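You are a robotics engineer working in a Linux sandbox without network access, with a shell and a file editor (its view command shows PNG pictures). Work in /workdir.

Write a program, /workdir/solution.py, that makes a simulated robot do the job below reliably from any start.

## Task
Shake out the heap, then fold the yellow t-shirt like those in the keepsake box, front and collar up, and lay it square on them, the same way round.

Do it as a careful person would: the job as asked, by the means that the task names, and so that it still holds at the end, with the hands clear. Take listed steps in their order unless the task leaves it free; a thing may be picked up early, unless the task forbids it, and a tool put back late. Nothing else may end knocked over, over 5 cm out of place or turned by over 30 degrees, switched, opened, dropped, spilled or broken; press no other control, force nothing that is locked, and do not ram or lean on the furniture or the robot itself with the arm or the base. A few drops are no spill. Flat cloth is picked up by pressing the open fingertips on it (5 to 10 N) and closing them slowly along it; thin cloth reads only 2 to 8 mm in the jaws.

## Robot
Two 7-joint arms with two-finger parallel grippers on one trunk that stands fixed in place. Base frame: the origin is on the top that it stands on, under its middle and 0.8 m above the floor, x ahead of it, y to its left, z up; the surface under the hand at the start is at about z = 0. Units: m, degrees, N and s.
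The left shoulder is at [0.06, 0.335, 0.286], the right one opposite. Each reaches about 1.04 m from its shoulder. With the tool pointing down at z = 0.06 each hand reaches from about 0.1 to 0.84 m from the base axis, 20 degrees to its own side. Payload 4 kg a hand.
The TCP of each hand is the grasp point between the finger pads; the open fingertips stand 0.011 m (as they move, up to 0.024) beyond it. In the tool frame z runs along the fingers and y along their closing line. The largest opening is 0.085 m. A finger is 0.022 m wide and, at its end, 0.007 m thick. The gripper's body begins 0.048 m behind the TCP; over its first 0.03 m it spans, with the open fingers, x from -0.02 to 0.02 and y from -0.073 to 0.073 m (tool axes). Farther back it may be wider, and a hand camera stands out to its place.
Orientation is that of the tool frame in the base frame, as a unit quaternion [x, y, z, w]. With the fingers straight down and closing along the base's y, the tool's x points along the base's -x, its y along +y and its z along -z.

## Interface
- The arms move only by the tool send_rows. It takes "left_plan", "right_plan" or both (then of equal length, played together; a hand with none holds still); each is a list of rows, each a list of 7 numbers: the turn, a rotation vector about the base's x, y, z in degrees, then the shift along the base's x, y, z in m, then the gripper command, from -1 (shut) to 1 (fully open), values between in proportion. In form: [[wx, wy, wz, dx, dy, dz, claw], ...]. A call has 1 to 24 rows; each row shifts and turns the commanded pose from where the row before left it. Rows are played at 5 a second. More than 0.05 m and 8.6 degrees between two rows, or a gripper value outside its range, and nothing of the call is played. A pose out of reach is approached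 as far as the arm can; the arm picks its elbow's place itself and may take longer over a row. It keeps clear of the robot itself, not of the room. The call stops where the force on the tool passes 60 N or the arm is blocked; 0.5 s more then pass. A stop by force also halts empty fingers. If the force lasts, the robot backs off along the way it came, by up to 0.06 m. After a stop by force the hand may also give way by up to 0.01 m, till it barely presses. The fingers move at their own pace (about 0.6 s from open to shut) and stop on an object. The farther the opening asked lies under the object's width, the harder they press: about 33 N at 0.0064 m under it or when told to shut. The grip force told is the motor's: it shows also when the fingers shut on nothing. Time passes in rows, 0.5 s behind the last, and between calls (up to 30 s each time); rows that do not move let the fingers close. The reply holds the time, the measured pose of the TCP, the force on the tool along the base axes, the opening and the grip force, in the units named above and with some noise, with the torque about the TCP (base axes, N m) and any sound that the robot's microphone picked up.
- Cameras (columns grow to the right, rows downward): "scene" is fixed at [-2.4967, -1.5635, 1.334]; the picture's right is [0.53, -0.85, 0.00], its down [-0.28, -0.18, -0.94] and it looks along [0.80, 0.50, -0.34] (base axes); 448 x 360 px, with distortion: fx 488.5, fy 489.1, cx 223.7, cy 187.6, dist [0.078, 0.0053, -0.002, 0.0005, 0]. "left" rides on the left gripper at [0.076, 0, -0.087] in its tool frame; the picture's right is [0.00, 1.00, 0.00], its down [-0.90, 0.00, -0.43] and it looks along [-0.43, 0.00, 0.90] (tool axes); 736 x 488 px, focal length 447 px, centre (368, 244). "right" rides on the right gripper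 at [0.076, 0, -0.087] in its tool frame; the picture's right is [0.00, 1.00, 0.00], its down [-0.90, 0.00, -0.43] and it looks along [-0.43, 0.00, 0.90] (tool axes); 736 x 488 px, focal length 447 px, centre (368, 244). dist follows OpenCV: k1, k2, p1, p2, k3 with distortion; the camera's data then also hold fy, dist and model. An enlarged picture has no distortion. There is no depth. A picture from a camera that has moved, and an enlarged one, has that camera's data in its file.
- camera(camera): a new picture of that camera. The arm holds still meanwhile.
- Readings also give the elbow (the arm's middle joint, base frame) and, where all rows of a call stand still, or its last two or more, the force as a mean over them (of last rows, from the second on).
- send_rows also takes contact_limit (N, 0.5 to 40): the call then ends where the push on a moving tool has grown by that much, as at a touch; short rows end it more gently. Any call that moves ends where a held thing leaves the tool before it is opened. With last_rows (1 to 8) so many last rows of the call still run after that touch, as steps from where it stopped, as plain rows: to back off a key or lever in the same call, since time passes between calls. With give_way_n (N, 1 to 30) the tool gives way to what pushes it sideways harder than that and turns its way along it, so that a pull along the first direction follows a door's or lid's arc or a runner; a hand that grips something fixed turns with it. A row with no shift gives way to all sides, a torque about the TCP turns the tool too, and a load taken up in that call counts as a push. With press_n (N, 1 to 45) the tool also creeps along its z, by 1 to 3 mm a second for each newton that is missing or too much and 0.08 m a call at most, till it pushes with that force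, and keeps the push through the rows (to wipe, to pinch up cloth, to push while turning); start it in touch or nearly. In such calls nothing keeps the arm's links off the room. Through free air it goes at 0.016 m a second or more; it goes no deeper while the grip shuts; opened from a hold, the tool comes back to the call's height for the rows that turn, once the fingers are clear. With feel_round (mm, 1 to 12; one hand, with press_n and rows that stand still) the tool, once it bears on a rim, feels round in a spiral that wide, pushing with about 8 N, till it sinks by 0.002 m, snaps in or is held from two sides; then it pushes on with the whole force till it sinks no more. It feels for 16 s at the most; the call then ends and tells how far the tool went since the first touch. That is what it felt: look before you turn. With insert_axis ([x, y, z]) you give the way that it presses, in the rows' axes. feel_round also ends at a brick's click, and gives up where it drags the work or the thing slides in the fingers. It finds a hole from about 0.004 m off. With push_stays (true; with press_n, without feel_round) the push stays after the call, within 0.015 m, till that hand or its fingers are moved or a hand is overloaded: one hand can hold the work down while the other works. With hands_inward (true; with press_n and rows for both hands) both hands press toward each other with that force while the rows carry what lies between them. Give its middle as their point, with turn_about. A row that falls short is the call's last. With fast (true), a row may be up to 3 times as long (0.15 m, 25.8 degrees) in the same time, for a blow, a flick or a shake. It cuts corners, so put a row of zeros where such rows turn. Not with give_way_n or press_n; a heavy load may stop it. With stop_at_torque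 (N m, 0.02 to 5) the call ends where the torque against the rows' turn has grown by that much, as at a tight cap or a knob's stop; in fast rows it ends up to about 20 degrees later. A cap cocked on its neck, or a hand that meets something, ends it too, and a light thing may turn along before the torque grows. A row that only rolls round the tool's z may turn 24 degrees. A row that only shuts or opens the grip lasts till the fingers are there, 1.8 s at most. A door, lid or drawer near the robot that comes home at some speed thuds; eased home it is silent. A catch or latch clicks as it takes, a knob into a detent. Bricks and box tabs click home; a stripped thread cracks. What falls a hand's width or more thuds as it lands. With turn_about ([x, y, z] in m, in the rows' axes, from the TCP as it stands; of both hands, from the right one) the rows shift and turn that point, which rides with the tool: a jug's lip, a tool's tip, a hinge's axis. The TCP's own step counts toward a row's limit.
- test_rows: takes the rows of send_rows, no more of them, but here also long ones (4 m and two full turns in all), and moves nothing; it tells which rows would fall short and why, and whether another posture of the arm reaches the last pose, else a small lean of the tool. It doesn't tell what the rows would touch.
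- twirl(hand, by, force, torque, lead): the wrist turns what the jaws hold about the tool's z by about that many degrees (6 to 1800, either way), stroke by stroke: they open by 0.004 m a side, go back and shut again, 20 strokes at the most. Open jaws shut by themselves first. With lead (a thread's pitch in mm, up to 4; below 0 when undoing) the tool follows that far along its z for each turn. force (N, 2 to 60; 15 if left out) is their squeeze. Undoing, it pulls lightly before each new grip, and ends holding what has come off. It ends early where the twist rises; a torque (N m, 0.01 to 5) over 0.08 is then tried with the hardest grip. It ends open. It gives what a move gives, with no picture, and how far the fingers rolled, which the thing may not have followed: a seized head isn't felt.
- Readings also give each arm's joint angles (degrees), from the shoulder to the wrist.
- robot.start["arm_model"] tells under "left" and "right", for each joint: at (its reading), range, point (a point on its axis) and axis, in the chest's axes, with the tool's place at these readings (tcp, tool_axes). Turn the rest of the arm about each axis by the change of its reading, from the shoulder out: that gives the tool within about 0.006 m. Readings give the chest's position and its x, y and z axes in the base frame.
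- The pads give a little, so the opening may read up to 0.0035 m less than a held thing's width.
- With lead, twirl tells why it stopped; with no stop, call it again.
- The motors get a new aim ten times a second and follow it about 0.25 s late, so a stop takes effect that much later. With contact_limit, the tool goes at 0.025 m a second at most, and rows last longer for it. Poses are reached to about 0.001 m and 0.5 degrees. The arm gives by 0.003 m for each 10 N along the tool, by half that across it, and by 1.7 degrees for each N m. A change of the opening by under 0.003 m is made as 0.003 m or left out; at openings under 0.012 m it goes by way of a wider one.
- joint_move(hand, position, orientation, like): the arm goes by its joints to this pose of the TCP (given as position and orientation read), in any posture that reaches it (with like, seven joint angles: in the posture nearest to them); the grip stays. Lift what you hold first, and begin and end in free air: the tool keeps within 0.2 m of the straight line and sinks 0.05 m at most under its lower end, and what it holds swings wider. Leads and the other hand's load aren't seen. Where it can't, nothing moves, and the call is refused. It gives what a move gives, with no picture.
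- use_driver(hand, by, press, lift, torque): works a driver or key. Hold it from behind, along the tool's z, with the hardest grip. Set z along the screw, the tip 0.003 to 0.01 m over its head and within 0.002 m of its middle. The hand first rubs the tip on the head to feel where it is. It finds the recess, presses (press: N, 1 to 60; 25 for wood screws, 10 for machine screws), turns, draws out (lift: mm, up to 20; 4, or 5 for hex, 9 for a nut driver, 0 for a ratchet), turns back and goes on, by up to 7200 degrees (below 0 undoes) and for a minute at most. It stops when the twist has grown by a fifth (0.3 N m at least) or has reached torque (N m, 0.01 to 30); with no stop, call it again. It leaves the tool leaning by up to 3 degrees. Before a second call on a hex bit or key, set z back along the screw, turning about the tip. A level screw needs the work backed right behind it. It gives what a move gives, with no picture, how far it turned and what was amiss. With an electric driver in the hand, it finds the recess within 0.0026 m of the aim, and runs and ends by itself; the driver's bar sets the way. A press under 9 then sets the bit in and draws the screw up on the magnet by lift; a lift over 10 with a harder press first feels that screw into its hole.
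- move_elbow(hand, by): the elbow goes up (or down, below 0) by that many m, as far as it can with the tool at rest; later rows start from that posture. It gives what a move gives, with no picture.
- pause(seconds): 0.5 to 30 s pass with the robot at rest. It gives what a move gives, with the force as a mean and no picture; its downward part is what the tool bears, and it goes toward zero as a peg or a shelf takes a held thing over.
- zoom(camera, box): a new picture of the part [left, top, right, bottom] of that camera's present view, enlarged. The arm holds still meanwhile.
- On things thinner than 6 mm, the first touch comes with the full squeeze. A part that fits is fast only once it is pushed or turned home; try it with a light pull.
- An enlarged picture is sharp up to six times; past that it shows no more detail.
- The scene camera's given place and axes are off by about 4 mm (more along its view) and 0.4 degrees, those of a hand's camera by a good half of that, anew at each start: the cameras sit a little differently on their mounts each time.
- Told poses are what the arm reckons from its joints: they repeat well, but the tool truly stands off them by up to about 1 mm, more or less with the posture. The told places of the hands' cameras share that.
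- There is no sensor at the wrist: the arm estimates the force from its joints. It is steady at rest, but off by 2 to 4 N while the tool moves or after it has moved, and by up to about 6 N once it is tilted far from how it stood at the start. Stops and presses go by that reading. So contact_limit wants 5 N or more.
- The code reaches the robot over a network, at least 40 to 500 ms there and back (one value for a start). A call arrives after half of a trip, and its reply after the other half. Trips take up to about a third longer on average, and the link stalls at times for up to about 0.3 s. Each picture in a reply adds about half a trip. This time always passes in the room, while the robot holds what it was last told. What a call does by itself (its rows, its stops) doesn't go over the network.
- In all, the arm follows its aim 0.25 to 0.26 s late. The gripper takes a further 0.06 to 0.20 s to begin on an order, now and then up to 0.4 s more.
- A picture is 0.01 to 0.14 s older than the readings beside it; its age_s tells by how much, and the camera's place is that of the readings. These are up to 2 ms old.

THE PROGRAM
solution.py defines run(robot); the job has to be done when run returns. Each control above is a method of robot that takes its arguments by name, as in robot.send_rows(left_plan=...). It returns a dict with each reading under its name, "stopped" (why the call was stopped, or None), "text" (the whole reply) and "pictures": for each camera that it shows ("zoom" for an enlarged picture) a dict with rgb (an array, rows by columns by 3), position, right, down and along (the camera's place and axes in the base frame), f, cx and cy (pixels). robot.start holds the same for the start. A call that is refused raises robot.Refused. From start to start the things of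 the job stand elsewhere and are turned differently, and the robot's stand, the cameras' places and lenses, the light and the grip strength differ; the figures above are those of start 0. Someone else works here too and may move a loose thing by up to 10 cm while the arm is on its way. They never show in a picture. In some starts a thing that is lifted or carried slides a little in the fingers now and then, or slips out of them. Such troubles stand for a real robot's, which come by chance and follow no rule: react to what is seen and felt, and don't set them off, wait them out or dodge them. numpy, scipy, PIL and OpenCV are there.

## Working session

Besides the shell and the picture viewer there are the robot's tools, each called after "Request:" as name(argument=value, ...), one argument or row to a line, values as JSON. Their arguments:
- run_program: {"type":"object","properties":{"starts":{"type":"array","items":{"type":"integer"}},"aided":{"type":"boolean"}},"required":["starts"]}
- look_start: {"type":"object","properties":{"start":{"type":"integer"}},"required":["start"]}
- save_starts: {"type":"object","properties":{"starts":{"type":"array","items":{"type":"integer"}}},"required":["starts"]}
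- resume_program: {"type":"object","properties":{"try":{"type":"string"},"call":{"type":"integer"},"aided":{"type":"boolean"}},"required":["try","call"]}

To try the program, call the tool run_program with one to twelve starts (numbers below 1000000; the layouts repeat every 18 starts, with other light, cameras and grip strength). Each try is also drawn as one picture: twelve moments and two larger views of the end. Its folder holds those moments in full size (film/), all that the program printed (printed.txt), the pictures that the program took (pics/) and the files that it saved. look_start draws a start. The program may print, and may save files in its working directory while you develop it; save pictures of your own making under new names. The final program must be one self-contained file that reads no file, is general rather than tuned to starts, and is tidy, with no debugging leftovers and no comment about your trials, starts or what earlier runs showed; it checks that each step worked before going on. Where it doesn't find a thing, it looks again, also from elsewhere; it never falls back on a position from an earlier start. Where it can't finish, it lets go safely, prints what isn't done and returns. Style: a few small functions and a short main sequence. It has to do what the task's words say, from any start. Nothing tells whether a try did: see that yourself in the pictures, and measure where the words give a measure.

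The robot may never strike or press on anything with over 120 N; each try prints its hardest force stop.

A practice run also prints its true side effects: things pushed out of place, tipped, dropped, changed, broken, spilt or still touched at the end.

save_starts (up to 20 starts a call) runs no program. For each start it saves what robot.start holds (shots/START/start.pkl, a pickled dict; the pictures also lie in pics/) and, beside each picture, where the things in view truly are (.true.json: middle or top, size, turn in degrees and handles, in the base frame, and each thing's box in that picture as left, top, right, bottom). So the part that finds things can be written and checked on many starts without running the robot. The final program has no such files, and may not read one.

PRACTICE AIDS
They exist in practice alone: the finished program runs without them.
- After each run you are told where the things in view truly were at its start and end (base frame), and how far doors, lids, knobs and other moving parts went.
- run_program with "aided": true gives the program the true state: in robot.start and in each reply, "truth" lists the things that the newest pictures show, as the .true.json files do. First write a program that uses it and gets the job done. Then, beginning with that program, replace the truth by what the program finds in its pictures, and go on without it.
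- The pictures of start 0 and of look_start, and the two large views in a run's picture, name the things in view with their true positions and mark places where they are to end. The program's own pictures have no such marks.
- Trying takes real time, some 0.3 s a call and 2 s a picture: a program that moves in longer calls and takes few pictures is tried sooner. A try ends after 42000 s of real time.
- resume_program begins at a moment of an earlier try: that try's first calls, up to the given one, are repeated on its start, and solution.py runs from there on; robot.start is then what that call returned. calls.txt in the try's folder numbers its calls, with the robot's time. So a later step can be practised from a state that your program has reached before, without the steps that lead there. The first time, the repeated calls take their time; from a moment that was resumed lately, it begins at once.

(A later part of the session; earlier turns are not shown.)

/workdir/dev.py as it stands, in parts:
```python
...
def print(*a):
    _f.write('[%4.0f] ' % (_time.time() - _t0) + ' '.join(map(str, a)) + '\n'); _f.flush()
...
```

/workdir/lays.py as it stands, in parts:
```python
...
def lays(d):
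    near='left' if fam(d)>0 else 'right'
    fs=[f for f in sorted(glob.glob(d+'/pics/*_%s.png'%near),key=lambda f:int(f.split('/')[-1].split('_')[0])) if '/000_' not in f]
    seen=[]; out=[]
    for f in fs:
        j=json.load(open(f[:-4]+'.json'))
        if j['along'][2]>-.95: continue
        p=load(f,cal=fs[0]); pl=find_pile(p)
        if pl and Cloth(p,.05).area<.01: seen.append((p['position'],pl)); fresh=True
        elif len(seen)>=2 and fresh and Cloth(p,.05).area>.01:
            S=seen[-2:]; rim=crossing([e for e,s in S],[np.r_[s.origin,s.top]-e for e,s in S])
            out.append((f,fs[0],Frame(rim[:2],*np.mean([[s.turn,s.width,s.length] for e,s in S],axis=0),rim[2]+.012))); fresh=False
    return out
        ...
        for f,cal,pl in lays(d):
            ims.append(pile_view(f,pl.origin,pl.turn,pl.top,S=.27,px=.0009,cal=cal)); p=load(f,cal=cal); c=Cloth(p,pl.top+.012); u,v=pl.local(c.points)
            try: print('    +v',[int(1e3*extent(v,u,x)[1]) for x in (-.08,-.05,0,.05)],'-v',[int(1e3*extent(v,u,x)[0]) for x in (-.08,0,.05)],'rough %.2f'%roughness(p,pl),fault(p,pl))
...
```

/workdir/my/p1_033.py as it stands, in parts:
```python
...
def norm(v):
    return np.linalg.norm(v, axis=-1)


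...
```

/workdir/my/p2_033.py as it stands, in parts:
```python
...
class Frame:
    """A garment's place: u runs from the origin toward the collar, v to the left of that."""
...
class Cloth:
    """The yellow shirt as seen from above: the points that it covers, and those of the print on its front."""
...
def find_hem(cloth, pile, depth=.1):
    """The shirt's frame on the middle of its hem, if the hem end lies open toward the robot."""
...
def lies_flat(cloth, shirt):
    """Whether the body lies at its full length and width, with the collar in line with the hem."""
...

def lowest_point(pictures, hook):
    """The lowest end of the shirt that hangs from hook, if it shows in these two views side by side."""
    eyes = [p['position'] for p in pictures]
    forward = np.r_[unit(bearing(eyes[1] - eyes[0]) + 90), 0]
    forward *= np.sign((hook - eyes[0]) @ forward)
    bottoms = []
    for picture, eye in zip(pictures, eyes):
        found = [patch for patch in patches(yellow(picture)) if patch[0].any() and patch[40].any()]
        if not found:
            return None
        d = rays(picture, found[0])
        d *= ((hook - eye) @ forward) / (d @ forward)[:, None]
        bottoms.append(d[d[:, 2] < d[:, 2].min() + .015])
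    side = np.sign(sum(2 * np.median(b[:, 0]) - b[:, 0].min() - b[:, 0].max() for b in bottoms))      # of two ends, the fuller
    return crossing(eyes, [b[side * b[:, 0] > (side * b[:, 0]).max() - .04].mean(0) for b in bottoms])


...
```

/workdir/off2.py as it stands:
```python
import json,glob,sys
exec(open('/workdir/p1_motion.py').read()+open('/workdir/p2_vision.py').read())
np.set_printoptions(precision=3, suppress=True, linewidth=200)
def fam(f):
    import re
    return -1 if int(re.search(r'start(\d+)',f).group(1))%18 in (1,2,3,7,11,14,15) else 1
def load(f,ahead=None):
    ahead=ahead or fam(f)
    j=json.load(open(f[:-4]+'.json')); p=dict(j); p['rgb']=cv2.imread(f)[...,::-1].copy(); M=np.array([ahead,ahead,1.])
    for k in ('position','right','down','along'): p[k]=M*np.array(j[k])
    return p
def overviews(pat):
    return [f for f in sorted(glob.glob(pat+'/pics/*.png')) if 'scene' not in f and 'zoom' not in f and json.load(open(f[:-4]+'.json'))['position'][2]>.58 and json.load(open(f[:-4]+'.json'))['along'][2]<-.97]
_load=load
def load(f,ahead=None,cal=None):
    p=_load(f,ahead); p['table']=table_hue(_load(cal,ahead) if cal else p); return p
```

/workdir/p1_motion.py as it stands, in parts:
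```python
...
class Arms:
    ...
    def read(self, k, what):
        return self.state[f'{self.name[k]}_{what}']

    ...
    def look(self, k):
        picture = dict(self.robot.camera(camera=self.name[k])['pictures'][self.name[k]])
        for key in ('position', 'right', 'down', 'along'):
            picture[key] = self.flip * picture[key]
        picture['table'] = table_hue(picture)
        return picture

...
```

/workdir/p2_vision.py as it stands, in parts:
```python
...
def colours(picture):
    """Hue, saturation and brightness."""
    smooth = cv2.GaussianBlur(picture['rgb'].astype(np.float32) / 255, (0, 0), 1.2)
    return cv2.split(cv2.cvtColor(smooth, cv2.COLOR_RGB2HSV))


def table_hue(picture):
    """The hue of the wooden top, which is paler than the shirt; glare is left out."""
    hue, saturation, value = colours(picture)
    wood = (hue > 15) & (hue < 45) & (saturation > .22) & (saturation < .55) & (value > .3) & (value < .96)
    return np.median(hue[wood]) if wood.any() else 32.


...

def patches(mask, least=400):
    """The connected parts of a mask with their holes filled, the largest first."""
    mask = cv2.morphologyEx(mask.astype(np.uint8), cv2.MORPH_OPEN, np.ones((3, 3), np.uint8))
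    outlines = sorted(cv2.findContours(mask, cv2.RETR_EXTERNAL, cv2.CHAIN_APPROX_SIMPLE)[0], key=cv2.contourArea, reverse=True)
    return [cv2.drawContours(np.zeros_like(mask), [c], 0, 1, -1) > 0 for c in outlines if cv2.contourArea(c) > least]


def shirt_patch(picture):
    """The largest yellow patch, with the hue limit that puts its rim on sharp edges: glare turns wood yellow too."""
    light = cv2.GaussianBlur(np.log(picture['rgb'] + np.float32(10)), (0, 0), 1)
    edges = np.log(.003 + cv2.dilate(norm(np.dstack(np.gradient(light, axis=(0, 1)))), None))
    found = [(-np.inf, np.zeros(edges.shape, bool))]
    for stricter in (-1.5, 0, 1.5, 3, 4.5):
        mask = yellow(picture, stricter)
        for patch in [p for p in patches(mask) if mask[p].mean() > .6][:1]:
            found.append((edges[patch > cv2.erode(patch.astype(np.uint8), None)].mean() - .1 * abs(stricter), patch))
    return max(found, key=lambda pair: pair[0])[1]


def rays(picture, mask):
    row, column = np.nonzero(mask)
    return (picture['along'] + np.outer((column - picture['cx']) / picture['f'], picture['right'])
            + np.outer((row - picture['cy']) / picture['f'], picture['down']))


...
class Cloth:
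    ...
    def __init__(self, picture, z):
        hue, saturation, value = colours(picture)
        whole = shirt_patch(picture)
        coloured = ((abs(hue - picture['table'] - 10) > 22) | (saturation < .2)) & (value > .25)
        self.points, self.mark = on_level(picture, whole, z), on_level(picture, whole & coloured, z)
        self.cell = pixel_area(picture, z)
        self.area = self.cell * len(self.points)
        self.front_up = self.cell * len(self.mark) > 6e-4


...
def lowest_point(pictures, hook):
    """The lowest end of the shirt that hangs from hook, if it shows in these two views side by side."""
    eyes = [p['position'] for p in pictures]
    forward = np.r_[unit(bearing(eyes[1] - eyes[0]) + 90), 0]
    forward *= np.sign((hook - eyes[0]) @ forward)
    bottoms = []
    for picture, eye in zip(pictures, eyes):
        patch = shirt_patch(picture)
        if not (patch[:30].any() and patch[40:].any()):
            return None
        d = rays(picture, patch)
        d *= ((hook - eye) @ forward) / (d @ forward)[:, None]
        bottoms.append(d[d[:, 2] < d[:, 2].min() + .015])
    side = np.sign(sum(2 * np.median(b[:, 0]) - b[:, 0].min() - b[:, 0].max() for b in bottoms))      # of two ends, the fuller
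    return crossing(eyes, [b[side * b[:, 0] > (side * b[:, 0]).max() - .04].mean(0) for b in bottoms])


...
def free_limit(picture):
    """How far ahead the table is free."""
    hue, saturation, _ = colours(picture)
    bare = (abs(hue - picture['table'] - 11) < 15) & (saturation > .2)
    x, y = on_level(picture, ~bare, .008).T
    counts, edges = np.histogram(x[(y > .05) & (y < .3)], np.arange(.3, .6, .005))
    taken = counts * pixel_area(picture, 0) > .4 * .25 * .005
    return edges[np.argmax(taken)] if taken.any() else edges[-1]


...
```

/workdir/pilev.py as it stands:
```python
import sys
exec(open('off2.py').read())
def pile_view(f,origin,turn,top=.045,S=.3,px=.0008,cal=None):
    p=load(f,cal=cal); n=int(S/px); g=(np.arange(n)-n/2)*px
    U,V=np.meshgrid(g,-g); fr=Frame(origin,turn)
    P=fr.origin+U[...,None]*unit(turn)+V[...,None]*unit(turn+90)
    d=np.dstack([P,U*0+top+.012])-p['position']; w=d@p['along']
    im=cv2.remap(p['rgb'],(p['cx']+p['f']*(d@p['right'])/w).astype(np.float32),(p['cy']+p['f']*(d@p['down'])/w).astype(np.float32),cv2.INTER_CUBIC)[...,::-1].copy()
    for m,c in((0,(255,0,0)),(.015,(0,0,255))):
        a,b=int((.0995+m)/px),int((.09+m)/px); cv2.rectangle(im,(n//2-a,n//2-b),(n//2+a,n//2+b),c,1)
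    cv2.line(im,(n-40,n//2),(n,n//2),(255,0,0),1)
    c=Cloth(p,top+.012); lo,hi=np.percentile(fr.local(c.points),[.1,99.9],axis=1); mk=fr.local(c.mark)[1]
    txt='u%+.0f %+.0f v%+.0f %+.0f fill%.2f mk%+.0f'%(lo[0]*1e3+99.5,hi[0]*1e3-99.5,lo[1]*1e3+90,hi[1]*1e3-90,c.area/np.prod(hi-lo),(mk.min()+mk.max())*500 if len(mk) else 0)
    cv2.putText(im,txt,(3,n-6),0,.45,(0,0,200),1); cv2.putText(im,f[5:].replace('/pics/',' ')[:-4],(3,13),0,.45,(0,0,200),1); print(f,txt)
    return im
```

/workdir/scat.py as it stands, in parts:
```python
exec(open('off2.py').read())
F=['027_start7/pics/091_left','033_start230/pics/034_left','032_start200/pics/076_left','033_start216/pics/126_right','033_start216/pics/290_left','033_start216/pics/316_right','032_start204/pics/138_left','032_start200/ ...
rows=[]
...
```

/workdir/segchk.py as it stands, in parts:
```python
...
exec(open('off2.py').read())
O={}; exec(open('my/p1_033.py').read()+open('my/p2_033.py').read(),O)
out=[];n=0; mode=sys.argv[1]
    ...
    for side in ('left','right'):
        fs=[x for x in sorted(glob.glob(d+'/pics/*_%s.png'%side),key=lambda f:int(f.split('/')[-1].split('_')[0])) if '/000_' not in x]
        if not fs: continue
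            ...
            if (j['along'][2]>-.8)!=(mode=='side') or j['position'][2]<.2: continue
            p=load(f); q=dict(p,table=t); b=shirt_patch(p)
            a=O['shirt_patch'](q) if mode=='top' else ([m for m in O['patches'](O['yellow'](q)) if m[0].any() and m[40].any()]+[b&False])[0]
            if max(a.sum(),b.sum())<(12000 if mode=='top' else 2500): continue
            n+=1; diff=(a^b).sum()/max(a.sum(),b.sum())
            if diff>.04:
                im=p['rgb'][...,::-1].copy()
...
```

View /workdir/my/a.png

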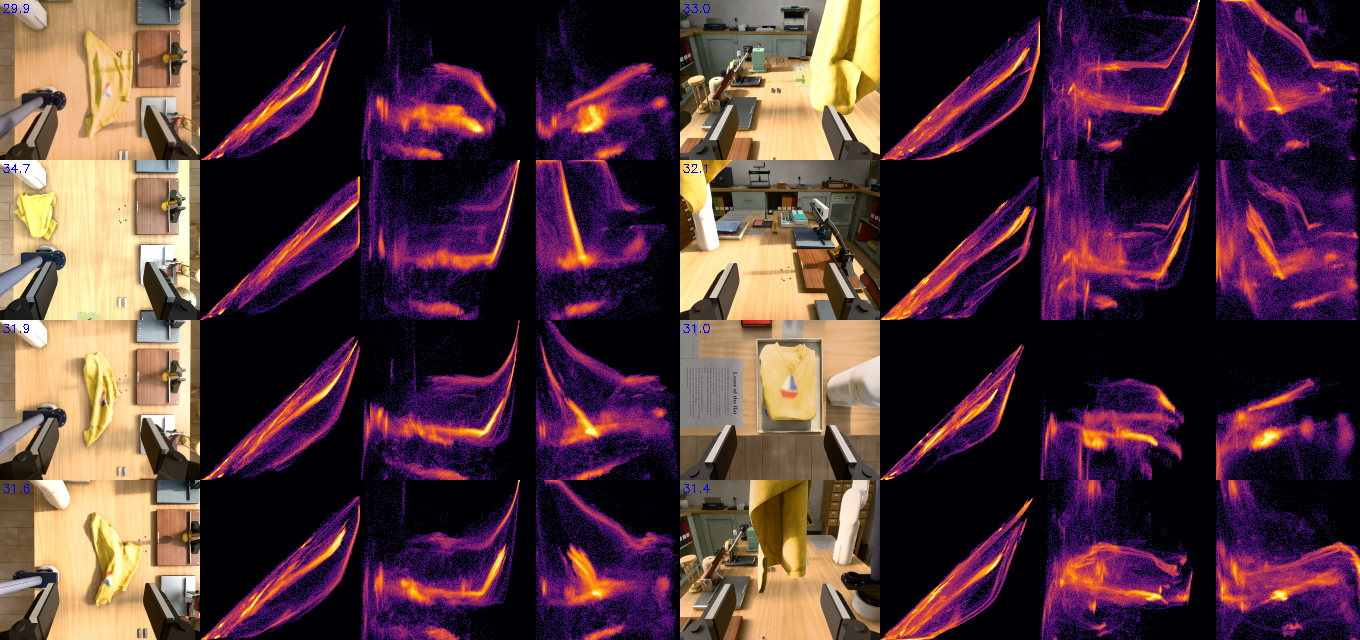

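```bash
cd /workdir && python3 - <<'E'
s=open('p2_vision.py').read()
a=s.index('def table_hue'); b=s.index('def patches')
s=s[:a]+'''def table_colour(picture):
    """The hue and saturation of the wooden top where it is well lit but does not glare."""
    hue, saturation, value = colours(picture)
    wood = (hue > 15) & (hue < 45) & (saturation > .22) & (saturation < .55) & (value > .3) & (value < .97)
    if not wood.any():
        return 32., .4
    wood &= value >= np.median(value[wood])
    return np.percentile(hue[wood], 40), np.median(saturation[wood])


def yellow(picture):
    """What is yellower than the table, and either deep in colour or in full light; glare yellows the table too."""
    hue, saturation, value = colours(picture)
    wood_hue, wood_saturation = table_colour(picture)
    in_range = np.where(value > .985, hue * saturation > 1.1 * wood_hue * wood_saturation, hue < wood_hue + 21)
    found = (hue > wood_hue + 2.2 + 6.5 * saturation) & in_range & (hue < 62) & (saturation > .26) & (value > .24)
    deep, bright = (np.median(np.r_[0, channel[found & (saturation > .4)]]) for channel in (saturation, value))
    return found & ((saturation > max(.33, .65 * deep)) | (value > min(.95, 1.05 * bright)))


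'''+s[b:]
a=s.index('def shirt_patch'); b=s.index('def rays')
s=s[:a]+s[b:]
s=s.replace('''        whole = shirt_patch(picture)
        coloured = ((abs(hue - picture['table'] - 10) > 22)''','''        mask = yellow(picture)
        whole = next((patch for patch in patches(mask) if mask[patch].mean() > .6), np.zeros_like(mask))
        coloured = ((abs(hue - 42) > 22)''')
s=s.replace('''        patch = shirt_patch(picture)
        if not (patch[:30].any() and patch[40:].any()):
            return None
        d = rays(picture, patch)''','''        lobes = [patch for patch in patches(yellow(picture), 1500) if patch[:20].any() and patch[40:].any()]
        if not lobes:
            return None
        d = rays(picture, np.any(lobes, axis=0))''')
s=s.replace("abs(hue - picture['table'] - 11) < 15","abs(hue - table_colour(picture)[0] - 11) < 15")
open('p2_vision.py','w').write(s)
s=open('p1_motion.py').read()
s=s.replace("        picture['table'] = table_hue(picture)\n","")
open('p1_motion.py','w').write(s)
s=open('off2.py').read()
s=s.replace("p=_load(f,ahead); p['table']=table_hue(_load(cal,ahead) if cal else p); return p","return _load(f,ahead)")
open('off2.py','w').write(s)
s=open('segchk.py').read()
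s=s.replace("b=shirt_patch(p)","y=yellow(p); b=next((m for m in patches(y) if y[m].mean()>.6),y&False) if mode=='top' else np.any([y&False]+[m for m in patches(y,1500) if m[:20].any() and m[40:].any()],axis=0)")
open('segchk.py','w').write(s)
E
grep -n "'table'" p*.py dev.py pilev.py; (python3 segchk.py side '029*' '03[23]*' & python3 segchk.py top '02[679]*' '03[23]*'; wait)
```

```text
326 116
393 23
```

View /workdir/my/side.png

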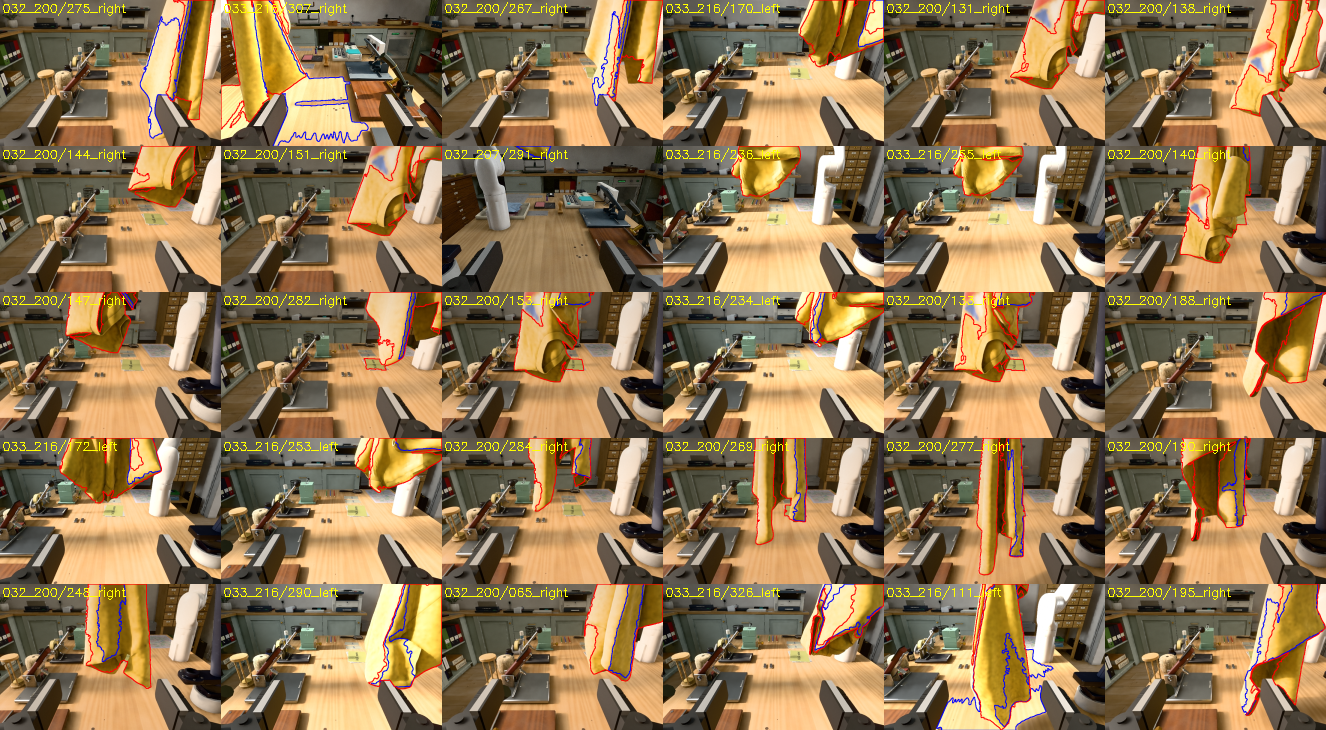

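View /workdir/my/top.png

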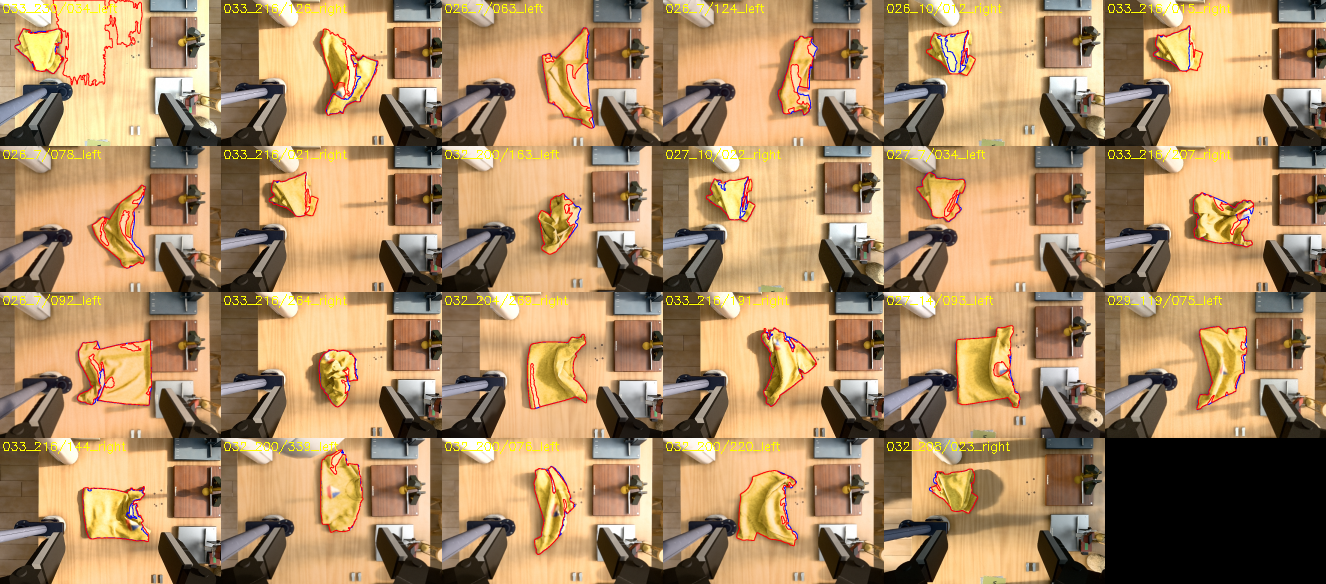

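```bash
cd /workdir && cat > expo.py <<'E'
exec(open('off2.py').read())
for d in ['033_start230','032_start200','033_start216','026_start7','032_start204','032_start213','029_start119','033_start223','032_start208']:
    o=d
    for f in sorted(overviews('runs/'+d),key=lambda f:int(f.split('/')[-1].split('_')[0])):
        p=load(f); r=p['rgb']; o+=' %s:%d/%d%%'%(f.split('/')[-1][:3],np.median(r[400:480,300:440,1]),100*(r[...,0]>251).mean())
    print(o)
print(open('runs/033_start230/pics/034_left.json').read()[:700].replace('\n','').replace('  ',''))
E
python3 expo.py
```

```text
033_start230 027:214/21% 034:239/48% 076:218/23% 094:217/25% 110:223/38% 130:209/15%
032_start200 028:194/21% 035:184/2% 076:209/35% 104:171/0% 163:187/5% 205:177/0% 220:191/15% 291:177/0% 306:177/0% 320:198/29% 339:187/7%
033_start216 015:211/37% 021:196/27% 126:216/38% 144:207/35% 191:207/33% 207:199/29% 264:208/36%
026_start7 026:176/0% 028:189/0% 063:194/14% 078:191/4% 092:195/13% 124:198/21% 132:189/0%
032_start204 015:184/7% 022:186/10% 065:193/22% 083:174/0% 100:174/0% 120:170/0% 142:178/1% 201:174/0% 217:173/0% 254:179/2% 269:191/18% 283:183/7%
032_start213 027:187/2% 034:190/3% 075:169/0% 093:176/0% 109:208/31% 129:187/0% 148:200/16% 193:198/15% 209:181/0% 244:192/5% 259:175/0% 273:194/8% 305:196/11%
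029_start119 027:187/0% 034:189/0% 075:201/16% 093:183/0% 109:189/2% 129:180/0%
033_start223 028:178/0% 035:176/0% 076:172/0% 094:177/0% 110:165/0% 130:179/0%
032_start208 015:192/0% 023:205/9% 065:188/0% 083:211/19% 100:194/1% 120:193/0% 140:190/0% 175:193/0% 192:196/1% 216:186/0% 232:182/0% 266:192/0% 281:201/7%
{"position": [-0.2607, -0.069, 0.6204], "right": [-1.0, 0.0003, 0.0004], "down": [0.0003, 1.0, -0.0034], "along": [-0.0004, -0.0034, -1.0], "f": 446.7, "cx": 368.0, "cy": 244.0, "age_s": 0.049}
```

```bash
cd /workdir && python3 - <<'E'
s=open('p2_vision.py').read()
a=s.index('def yellow'); b=s.index('def patches')
s=s[:a]+'''def yellow(picture):
    """What is deeper and yellower than the table. Glare makes both alike: it goes to the one that it joins smoothly."""
    hue, saturation, value = colours(picture)
    wood_hue, wood_saturation = table_colour(picture)
    in_range = np.where(value > .975, hue * saturation > 1.4 * wood_hue * wood_saturation, hue < wood_hue + 18)
    sure = (hue > wood_hue + 2.2 + 6.5 * saturation) & in_range & (hue < 62) & (value > .24)
    sure &= saturation > max(.35, .6 * np.median(np.r_[0, saturation[sure & (saturation > .4)]]))
    sure = cv2.morphologyEx(sure.astype(np.uint8), cv2.MORPH_OPEN, np.ones((3, 3), np.uint8)) > 0
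    glare = (hue > wood_hue + 1.5) & (hue < 62) & (saturation > .12) & (value > .85)
    smooth = cv2.GaussianBlur(picture['rgb'], (0, 0), .8)
    return sure | (cv2.watershed(smooth, np.where(sure, 2, 1 - glare).astype(np.int32)) == 2)


'''+s[b:]
open('p2_vision.py','w').write(s)
E
(python3 segchk.py side '029*' '03[23]*' & python3 segchk.py top '02[679]*' '03[23]*'; wait)
```

```text
326 140
393 27
```

View /workdir/my/side.png

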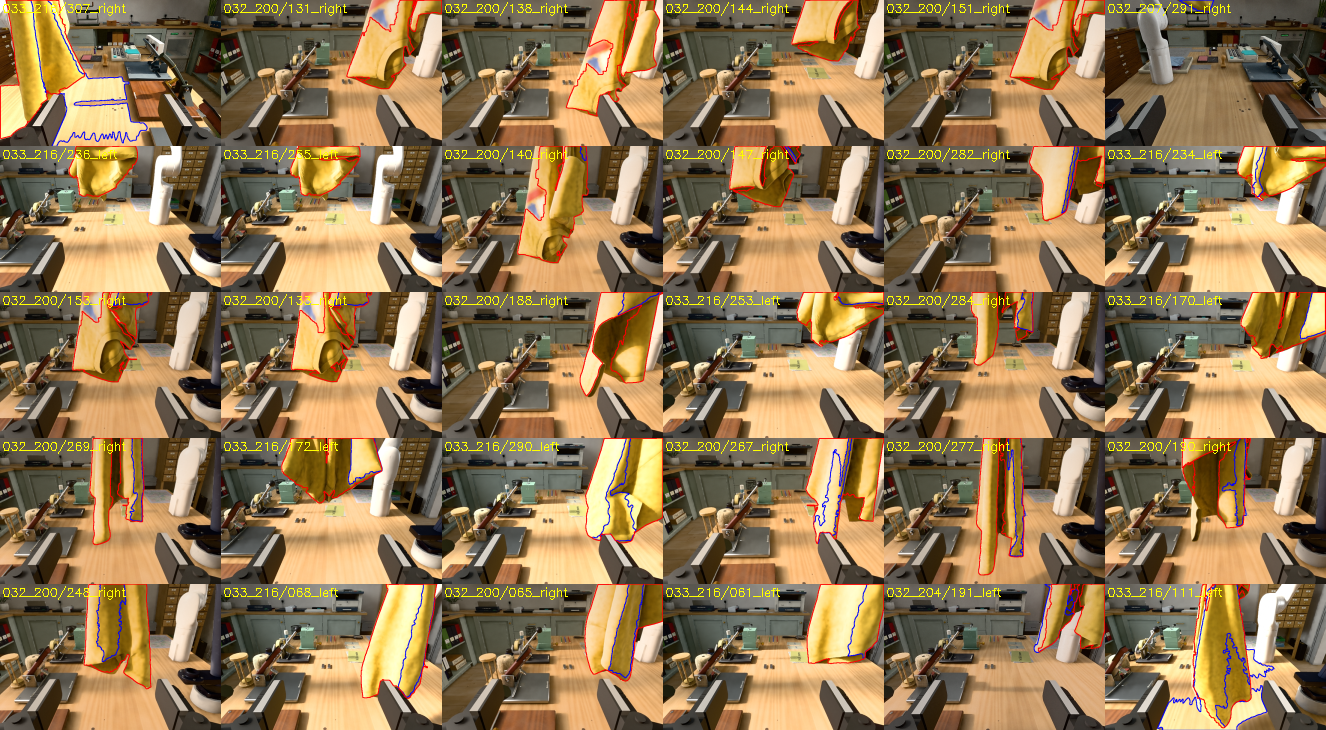

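View /workdir/my/top.png

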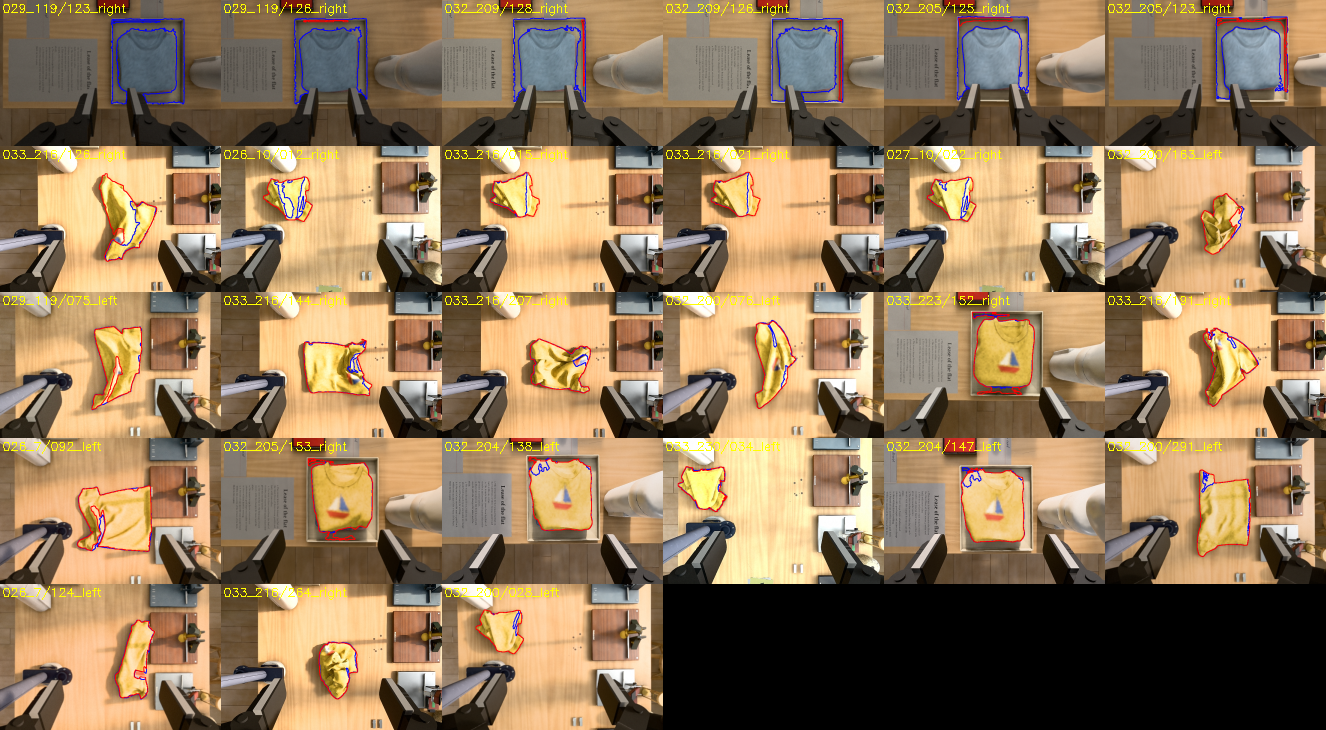

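```bash
cd /workdir && python3 - <<'E'
s=open('p2_vision.py').read()
a=s.index('def yellow'); b=s.index('def patches')
s=s[:a]+'''def yellow(picture):
    """What is deeper and yellower than the table; pale or glaring parts go to the side that they join smoothly."""
    hue, saturation, value = colours(picture)
    wood_hue, wood_saturation = table_colour(picture)
    likely = (hue > wood_hue + 2.2 + 6.5 * saturation) & (hue < 62) & (saturation > .35) & (value > .24)
    likely &= np.where(value > .975, hue * saturation > 1.4 * wood_hue * wood_saturation, hue < wood_hue + 18)
    sure = likely & (saturation > .78 * np.median(np.r_[0, saturation[likely]]))
    sure = cv2.morphologyEx(sure.astype(np.uint8), cv2.MORPH_OPEN, np.ones((3, 3), np.uint8)) > 0
    glare = (hue > wood_hue + 1.5) & (hue < 62) & (saturation > .12) & (value > .85)
    sides = np.where(sure, 2, 1 - (likely | glare)).astype(np.int32)
    return sure | (cv2.watershed(cv2.GaussianBlur(picture['rgb'], (0, 0), .8), sides) == 2)


'''+s[b:]
open('p2_vision.py','w').write(s)
E
sed -i 's/if max(a.sum(),b.sum())<(12000/if max(a.sum(),b.sum())<(12000/; s/if diff>.04:/if diff>(.025 if mode=="top" else .04) and b.sum()>6000 and not "_216" in f.replace("start","") and not "_200" in f.replace("start",""):/; s/\[:30\]/[:18]/' segchk.py
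(python3 segchk.py side '029*' '03[23]*' & python3 segchk.py top '02[679]*' '03[23]*'; wait); python3 -c "
import cv2,numpy as np;cv2.imwrite('my/b.png',np.vstack([cv2.imread('my/side.png'),cv2.imread('my/top.png')]))"; sed -i 's/,cal=cal//g; s/,cal=fs\[0\]//' lays.py; python3 lays.py '033*' | grep -v '^runs' | tr '\n' ';' | sed 's/  */ /g'
```

```text
326 66
393 47
 +v [82, 82, 82, 79] -v [-85, -87, -92] rough 0.05 None; +v [61, 65, 72, 68] -v [-82, -85, -87] rough 0.06 None; +v [77, 83, 86, 94] -v [-76, -82, -85] rough 0.19 it is creased; +v [75, 85, 88, 85] -v [-82, -82, -85] rough 0.06 None; +v [88, 94, 90, 83] -v [-72, -79, -84] rough 0.09 None; +v [93, 97, 95, 93] -v [-84, -83, -87] rough 0.13 it is creased; +v [84, 91, 87, 82] -v [-71, -80, -85] rough 0.03 None; +v [82, 84, 84, 83] -v [-76, -81, -87] rough 0.06 None; +v [74, 83, 88, 93] -v [-77, -81, -88] rough 0.06 None; +v [74, 75, 77, 77] -v [-81, -85, -91] rough 0.05 None; +v [76, 82, 87, 87] -v [-79, -83, -87] rough 0.05 None;
```

View /workdir/my/b.png

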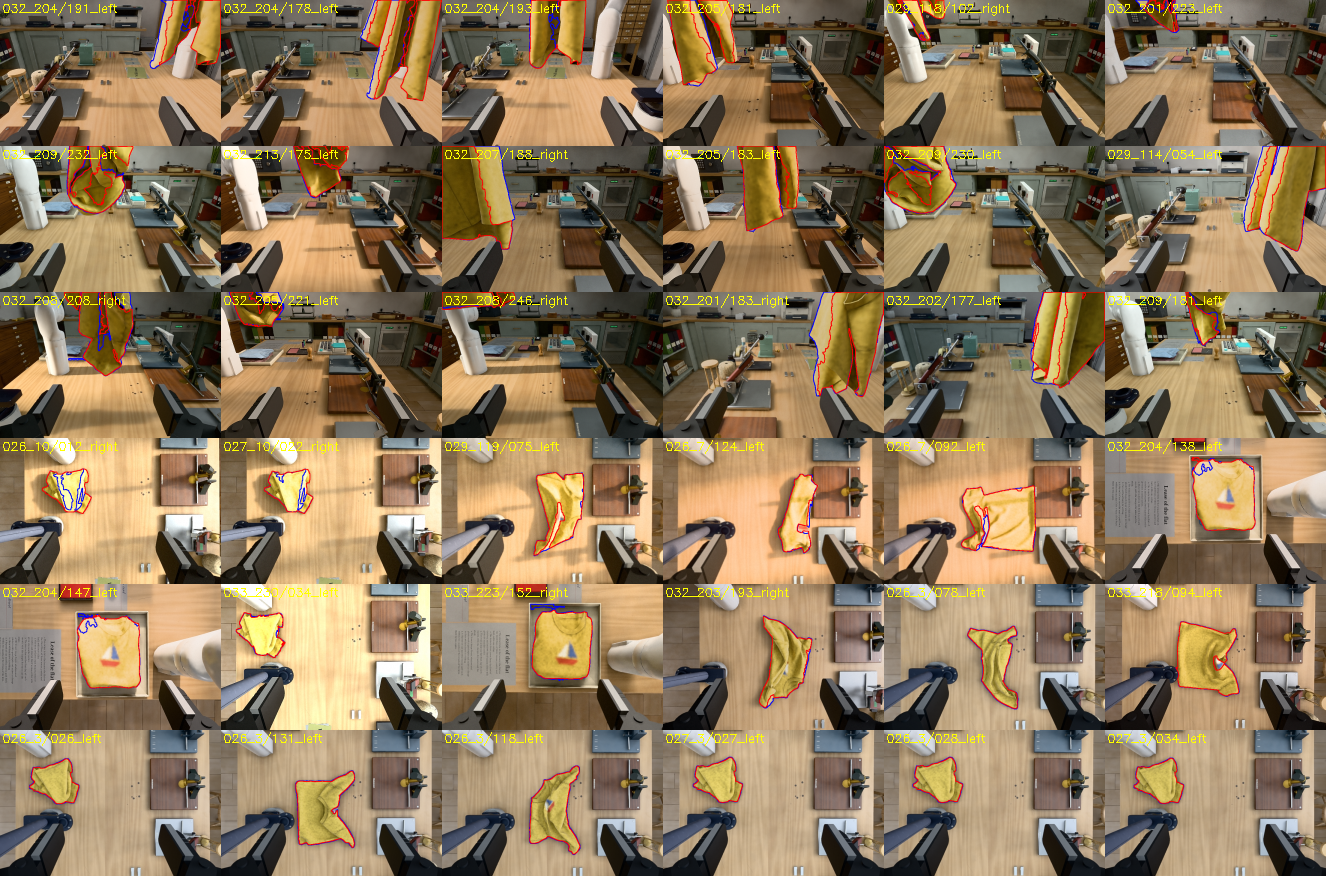

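```bash
cd /workdir && python3 - <<'E'
s=open('p2_vision.py').read()
s=s.replace("sure = likely & (saturation > .78 * np.median(np.r_[0, saturation[likely]]))","sure = likely & (saturation > min(.56, .78 * np.median(np.r_[0, saturation[likely]])))")
s=s.replace("    sides = np.where(sure, 2, 1 - (likely | glare)).astype(np.int32)","    sides = np.where(sure, 2, 1 - cv2.dilate((likely | glare).astype(np.uint8), np.ones((5, 5)))).astype(np.int32)")
open('p2_vision.py','w').write(s)
E
sed -i 's/ and not "_216" in f.replace("start","") and not "_200" in f.replace("start","")//; s/n+=1; diff=(a^b).sum()\/max(a.sum(),b.sum())/n+=1; diff=((a\&~b).sum() if mode=="side" else (a^b).sum())\/max(a.sum(),b.sum())/; s/\[:18\]/[:12]/' segchk.py
(python3 segchk.py side '029*' '03[23]*' & python3 segchk.py top '02[679]*' '03[23]*'; wait); python3 -c "
import cv2,numpy as np;cv2.imwrite('my/b.png',np.vstack([cv2.imread('my/side.png'),cv2.imread('my/top.png')]))"; python3 lays.py '033*' | grep -v '^runs' | tr '\n' ';' | sed 's/  */ /g'
```

```text
326 20
395 64
 +v [82, 82, 82, 79] -v [-85, -87, -91] rough 0.05 None; +v [61, 65, 72, 70] -v [-82, -85, -87] rough 0.06 None; +v [77, 83, 86, 94] -v [-76, -82, -85] rough 0.19 it is creased; +v [75, 85, 88, 85] -v [-82, -82, -85] rough 0.06 None; +v [88, 94, 90, 83] -v [-72, -79, -84] rough 0.09 None; +v [93, 97, 95, 93] -v [-84, -83, -87] rough 0.13 it is creased; +v [84, 91, 87, 82] -v [-72, -80, -85] rough 0.03 None; +v [83, 84, 85, 83] -v [-76, -82, -87] rough 0.06 None; +v [74, 83, 88, 93] -v [-77, -81, -88] rough 0.06 None; +v [74, 75, 77, 78] -v [-81, -85, -91] rough 0.05 None; +v [76, 83, 87, 87] -v [-80, -84, -88] rough 0.05 None;
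```

View /workdir/my/b.png

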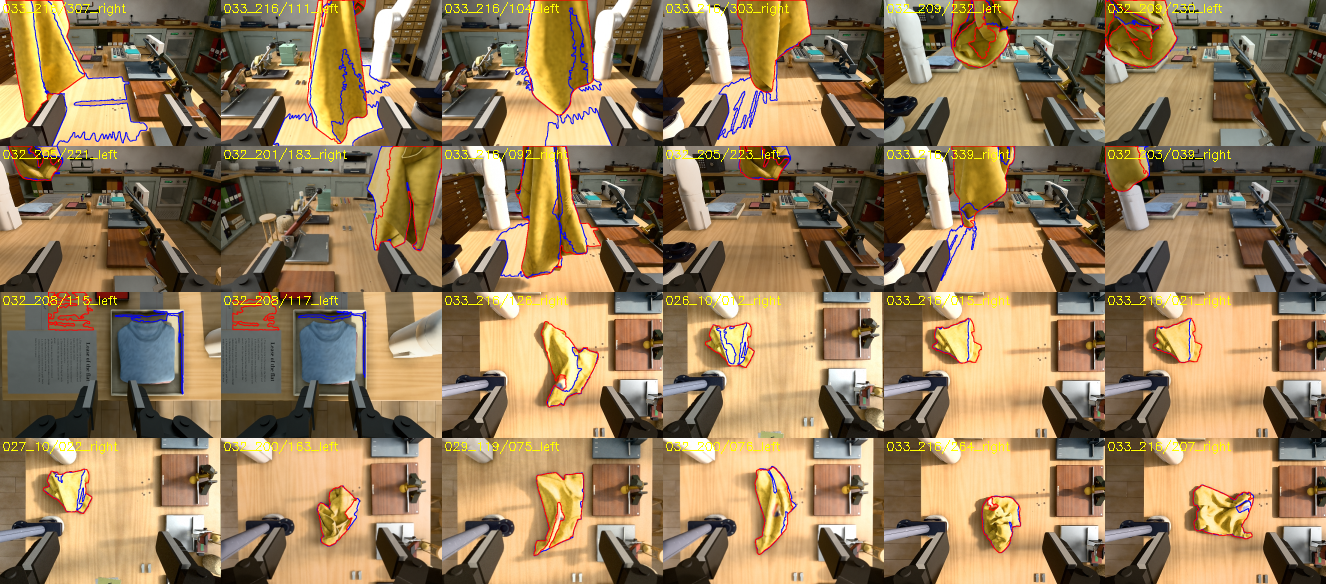

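```bash
cd /workdir && cat > regress.py <<'E'
exec(open('off2.py').read())
O={}; exec(open('my/p1_033.py').read()+open('my/p2_033.py').read(),O)
pile=Frame((0,0),0,.171,.19); D=[]; big=[]; H=[]
for d in [x for a in sys.argv[1:] for x in sorted(glob.glob('runs/'+a))]:
    for side in ('left','right'):
        fs=[x for x in sorted(glob.glob(d+'/pics/*_%s.png'%side),key=lambda f:int(f.split('/')[-1].split('_')[0])) if '/000_' not in x]
        t=O['table_hue'](_load(fs[0])); P=[(f,load(f)) for f in fs]
        S=[(f,p) for f,p in P if p['along'][2]>-.8 and p['position'][2]>.2]
        for (f,a),(g,b) in zip(S[::2],S[1::2]):
            k=np.sign(a['position'][1]); hk=np.array([.305,.03+.02*k,.5])
            new=lowest_point([a,b],hk); old=O['lowest_point']([dict(a,table=t),dict(b,table=t)],hk)
            r=lambda e: np.nan if e is None else norm((e-hk)[:2])
            D.append((r(old),r(new),np.nan if old is None or new is None else norm(old-new)))
            if not r(new)<.14: big.append('%s %.2f>%.2f'%(f[9:-4].replace('start','').replace('/pics',''),r(old),r(new)))
        for f,p in P:
            if p['position'][2]>.58:
                c=Cloth(p,.006); o=O['Cloth'](dict(p,table=t),.006); res=[]
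                for cl in (o,c):
                    try: h=find_hem(cl,pile); res.append((h is not None, h is not None and bool(lies_flat(cl,h)), bool(cl.front_up)))
                    except Failed: res.append('F')
                if res[0]!=res[1]: print(f[5:],res)
                elif res[0]!='F' and res[0][1]: a,b=find_hem(o,pile),find_hem(c,pile); H.append([b.width-a.width,b.length-a.length,b.turn-a.turn])
D=np.array(D); print(len(D),'bad old/new',(~(D[:,0]<.14)).sum(),(~(D[:,1]<.14)).sum(),'diff pct',np.nanpercentile(D[:,2],[50,90,97])); print(big); print(np.mean(H,0),np.abs(H).max(0),len(H))
E
python3 regress.py '029*' '03[23]*'
```

```text
029_start119/pics/075_left.png [(False, False, True), (False, False, False)]
029_start122/pics/094_left.png [(True, False, False), (True, False, True)]Traceback (most recent call last):
  File "/workdir/regress.py", line 19, in <module>
    try: h=find_hem(cl,pile); res.append((h is not None, h is not None and bool(lies_flat(cl,h)), bool(cl.front_up)))
           ~~~~~~~~^^^^^^^^^
  File "<string>", line 332, in find_hem
  File "<string>", line 327, in squarest_end
  File "<string>", line 325, in band
    return _quantile_unchecked(
        a, q, axis, out, overwrite_input, method, keepdims, weights)
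    return _ureduce(a,
                    func=_quantile_ureduce_func,
    ...<5 lines>...
                    overwrite_input=overwrite_input,
                    method=method)
    r = func(a, **kwargs)
    result = _quantile(arr,
                       quantiles=q,
    ...<2 lines>...
                       out=out,
                       weights=wgt)
    slices_having_nans = np.isnan(arr[-1, ...])
                                  ~~~^^^^^^^^^
IndexError: index -1 is out of bounds for axis 0 with size 0
```

```bash
cd /workdir && sed -i 's/; res=\[\]$/; res=[]\n                if min(c.area,o.area)<.012: continue/' regress.py && python3 regress.py '029*' '03[23]*' 2>&1 | cut -c1-1200 | tail -20
```

```text
029_start119/pics/075_left.png [(False, False, True), (False, False, False)]
029_start122/pics/094_left.png [(True, False, False), (True, False, True)]
032_start209/pics/200_left.png [(False, False, True), (False, False, False)]
032_start209/pics/216_left.png [(False, False, True), (True, False, True)]
033_start216/pics/126_right.png [(False, False, False), (False, False, True)]
033_start216/pics/207_right.png [(False, False, False), (False, False, True)]
033_start216/pics/264_right.png [(False, False, True), (False, False, False)]
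033_start233/pics/064_right.png [(False, False, True), (False, False, False)]
165 bad old/new 18 8 diff pct [0.002 0.08  0.133]
['123/109_left nan>nan', '200/188_right 0.18>0.21', '200/195_right 0.01>0.37', '202/295_right 0.14>0.14', '204/184_left 0.26>0.26', '216/247_left nan>nan', '216/041_right 0.34>0.23', '216/081_right 0.13>0.18']
[-0.001 -0.001 -0.148] [0.005 0.004 2.547] 35
```

```bash
cd /workdir && python3 - <<'E'
import glob,cv2,numpy as np
r=[]
for d in sorted(glob.glob('runs/033_start*'))[1:]:
    fs=sorted(glob.glob(d+'/top*.png'))
    a=cv2.imread(fs[-3])[20:280,20:250]; b=cv2.imread(fs[-2]); 
    b=b[0:260,125:265] if int(d[-3:])%18 in (1,2,3,7,11,14,15) else b[20:280,125:265]
    i=cv2.resize(np.hstack([a,b]),None,fx=.88,fy=.88,interpolation=cv2.INTER_AREA); cv2.putText(i,d[-3:],(2,12),0,.45,(0,0,255)); r.append(i)
r+=[r[0]*0]*(-len(r)%4)
cv2.imwrite('my/a.png',np.vstack([np.hstack(r[i:i+4]) for i in range(0,len(r),4)]))
E
```

```text
(no output)
```

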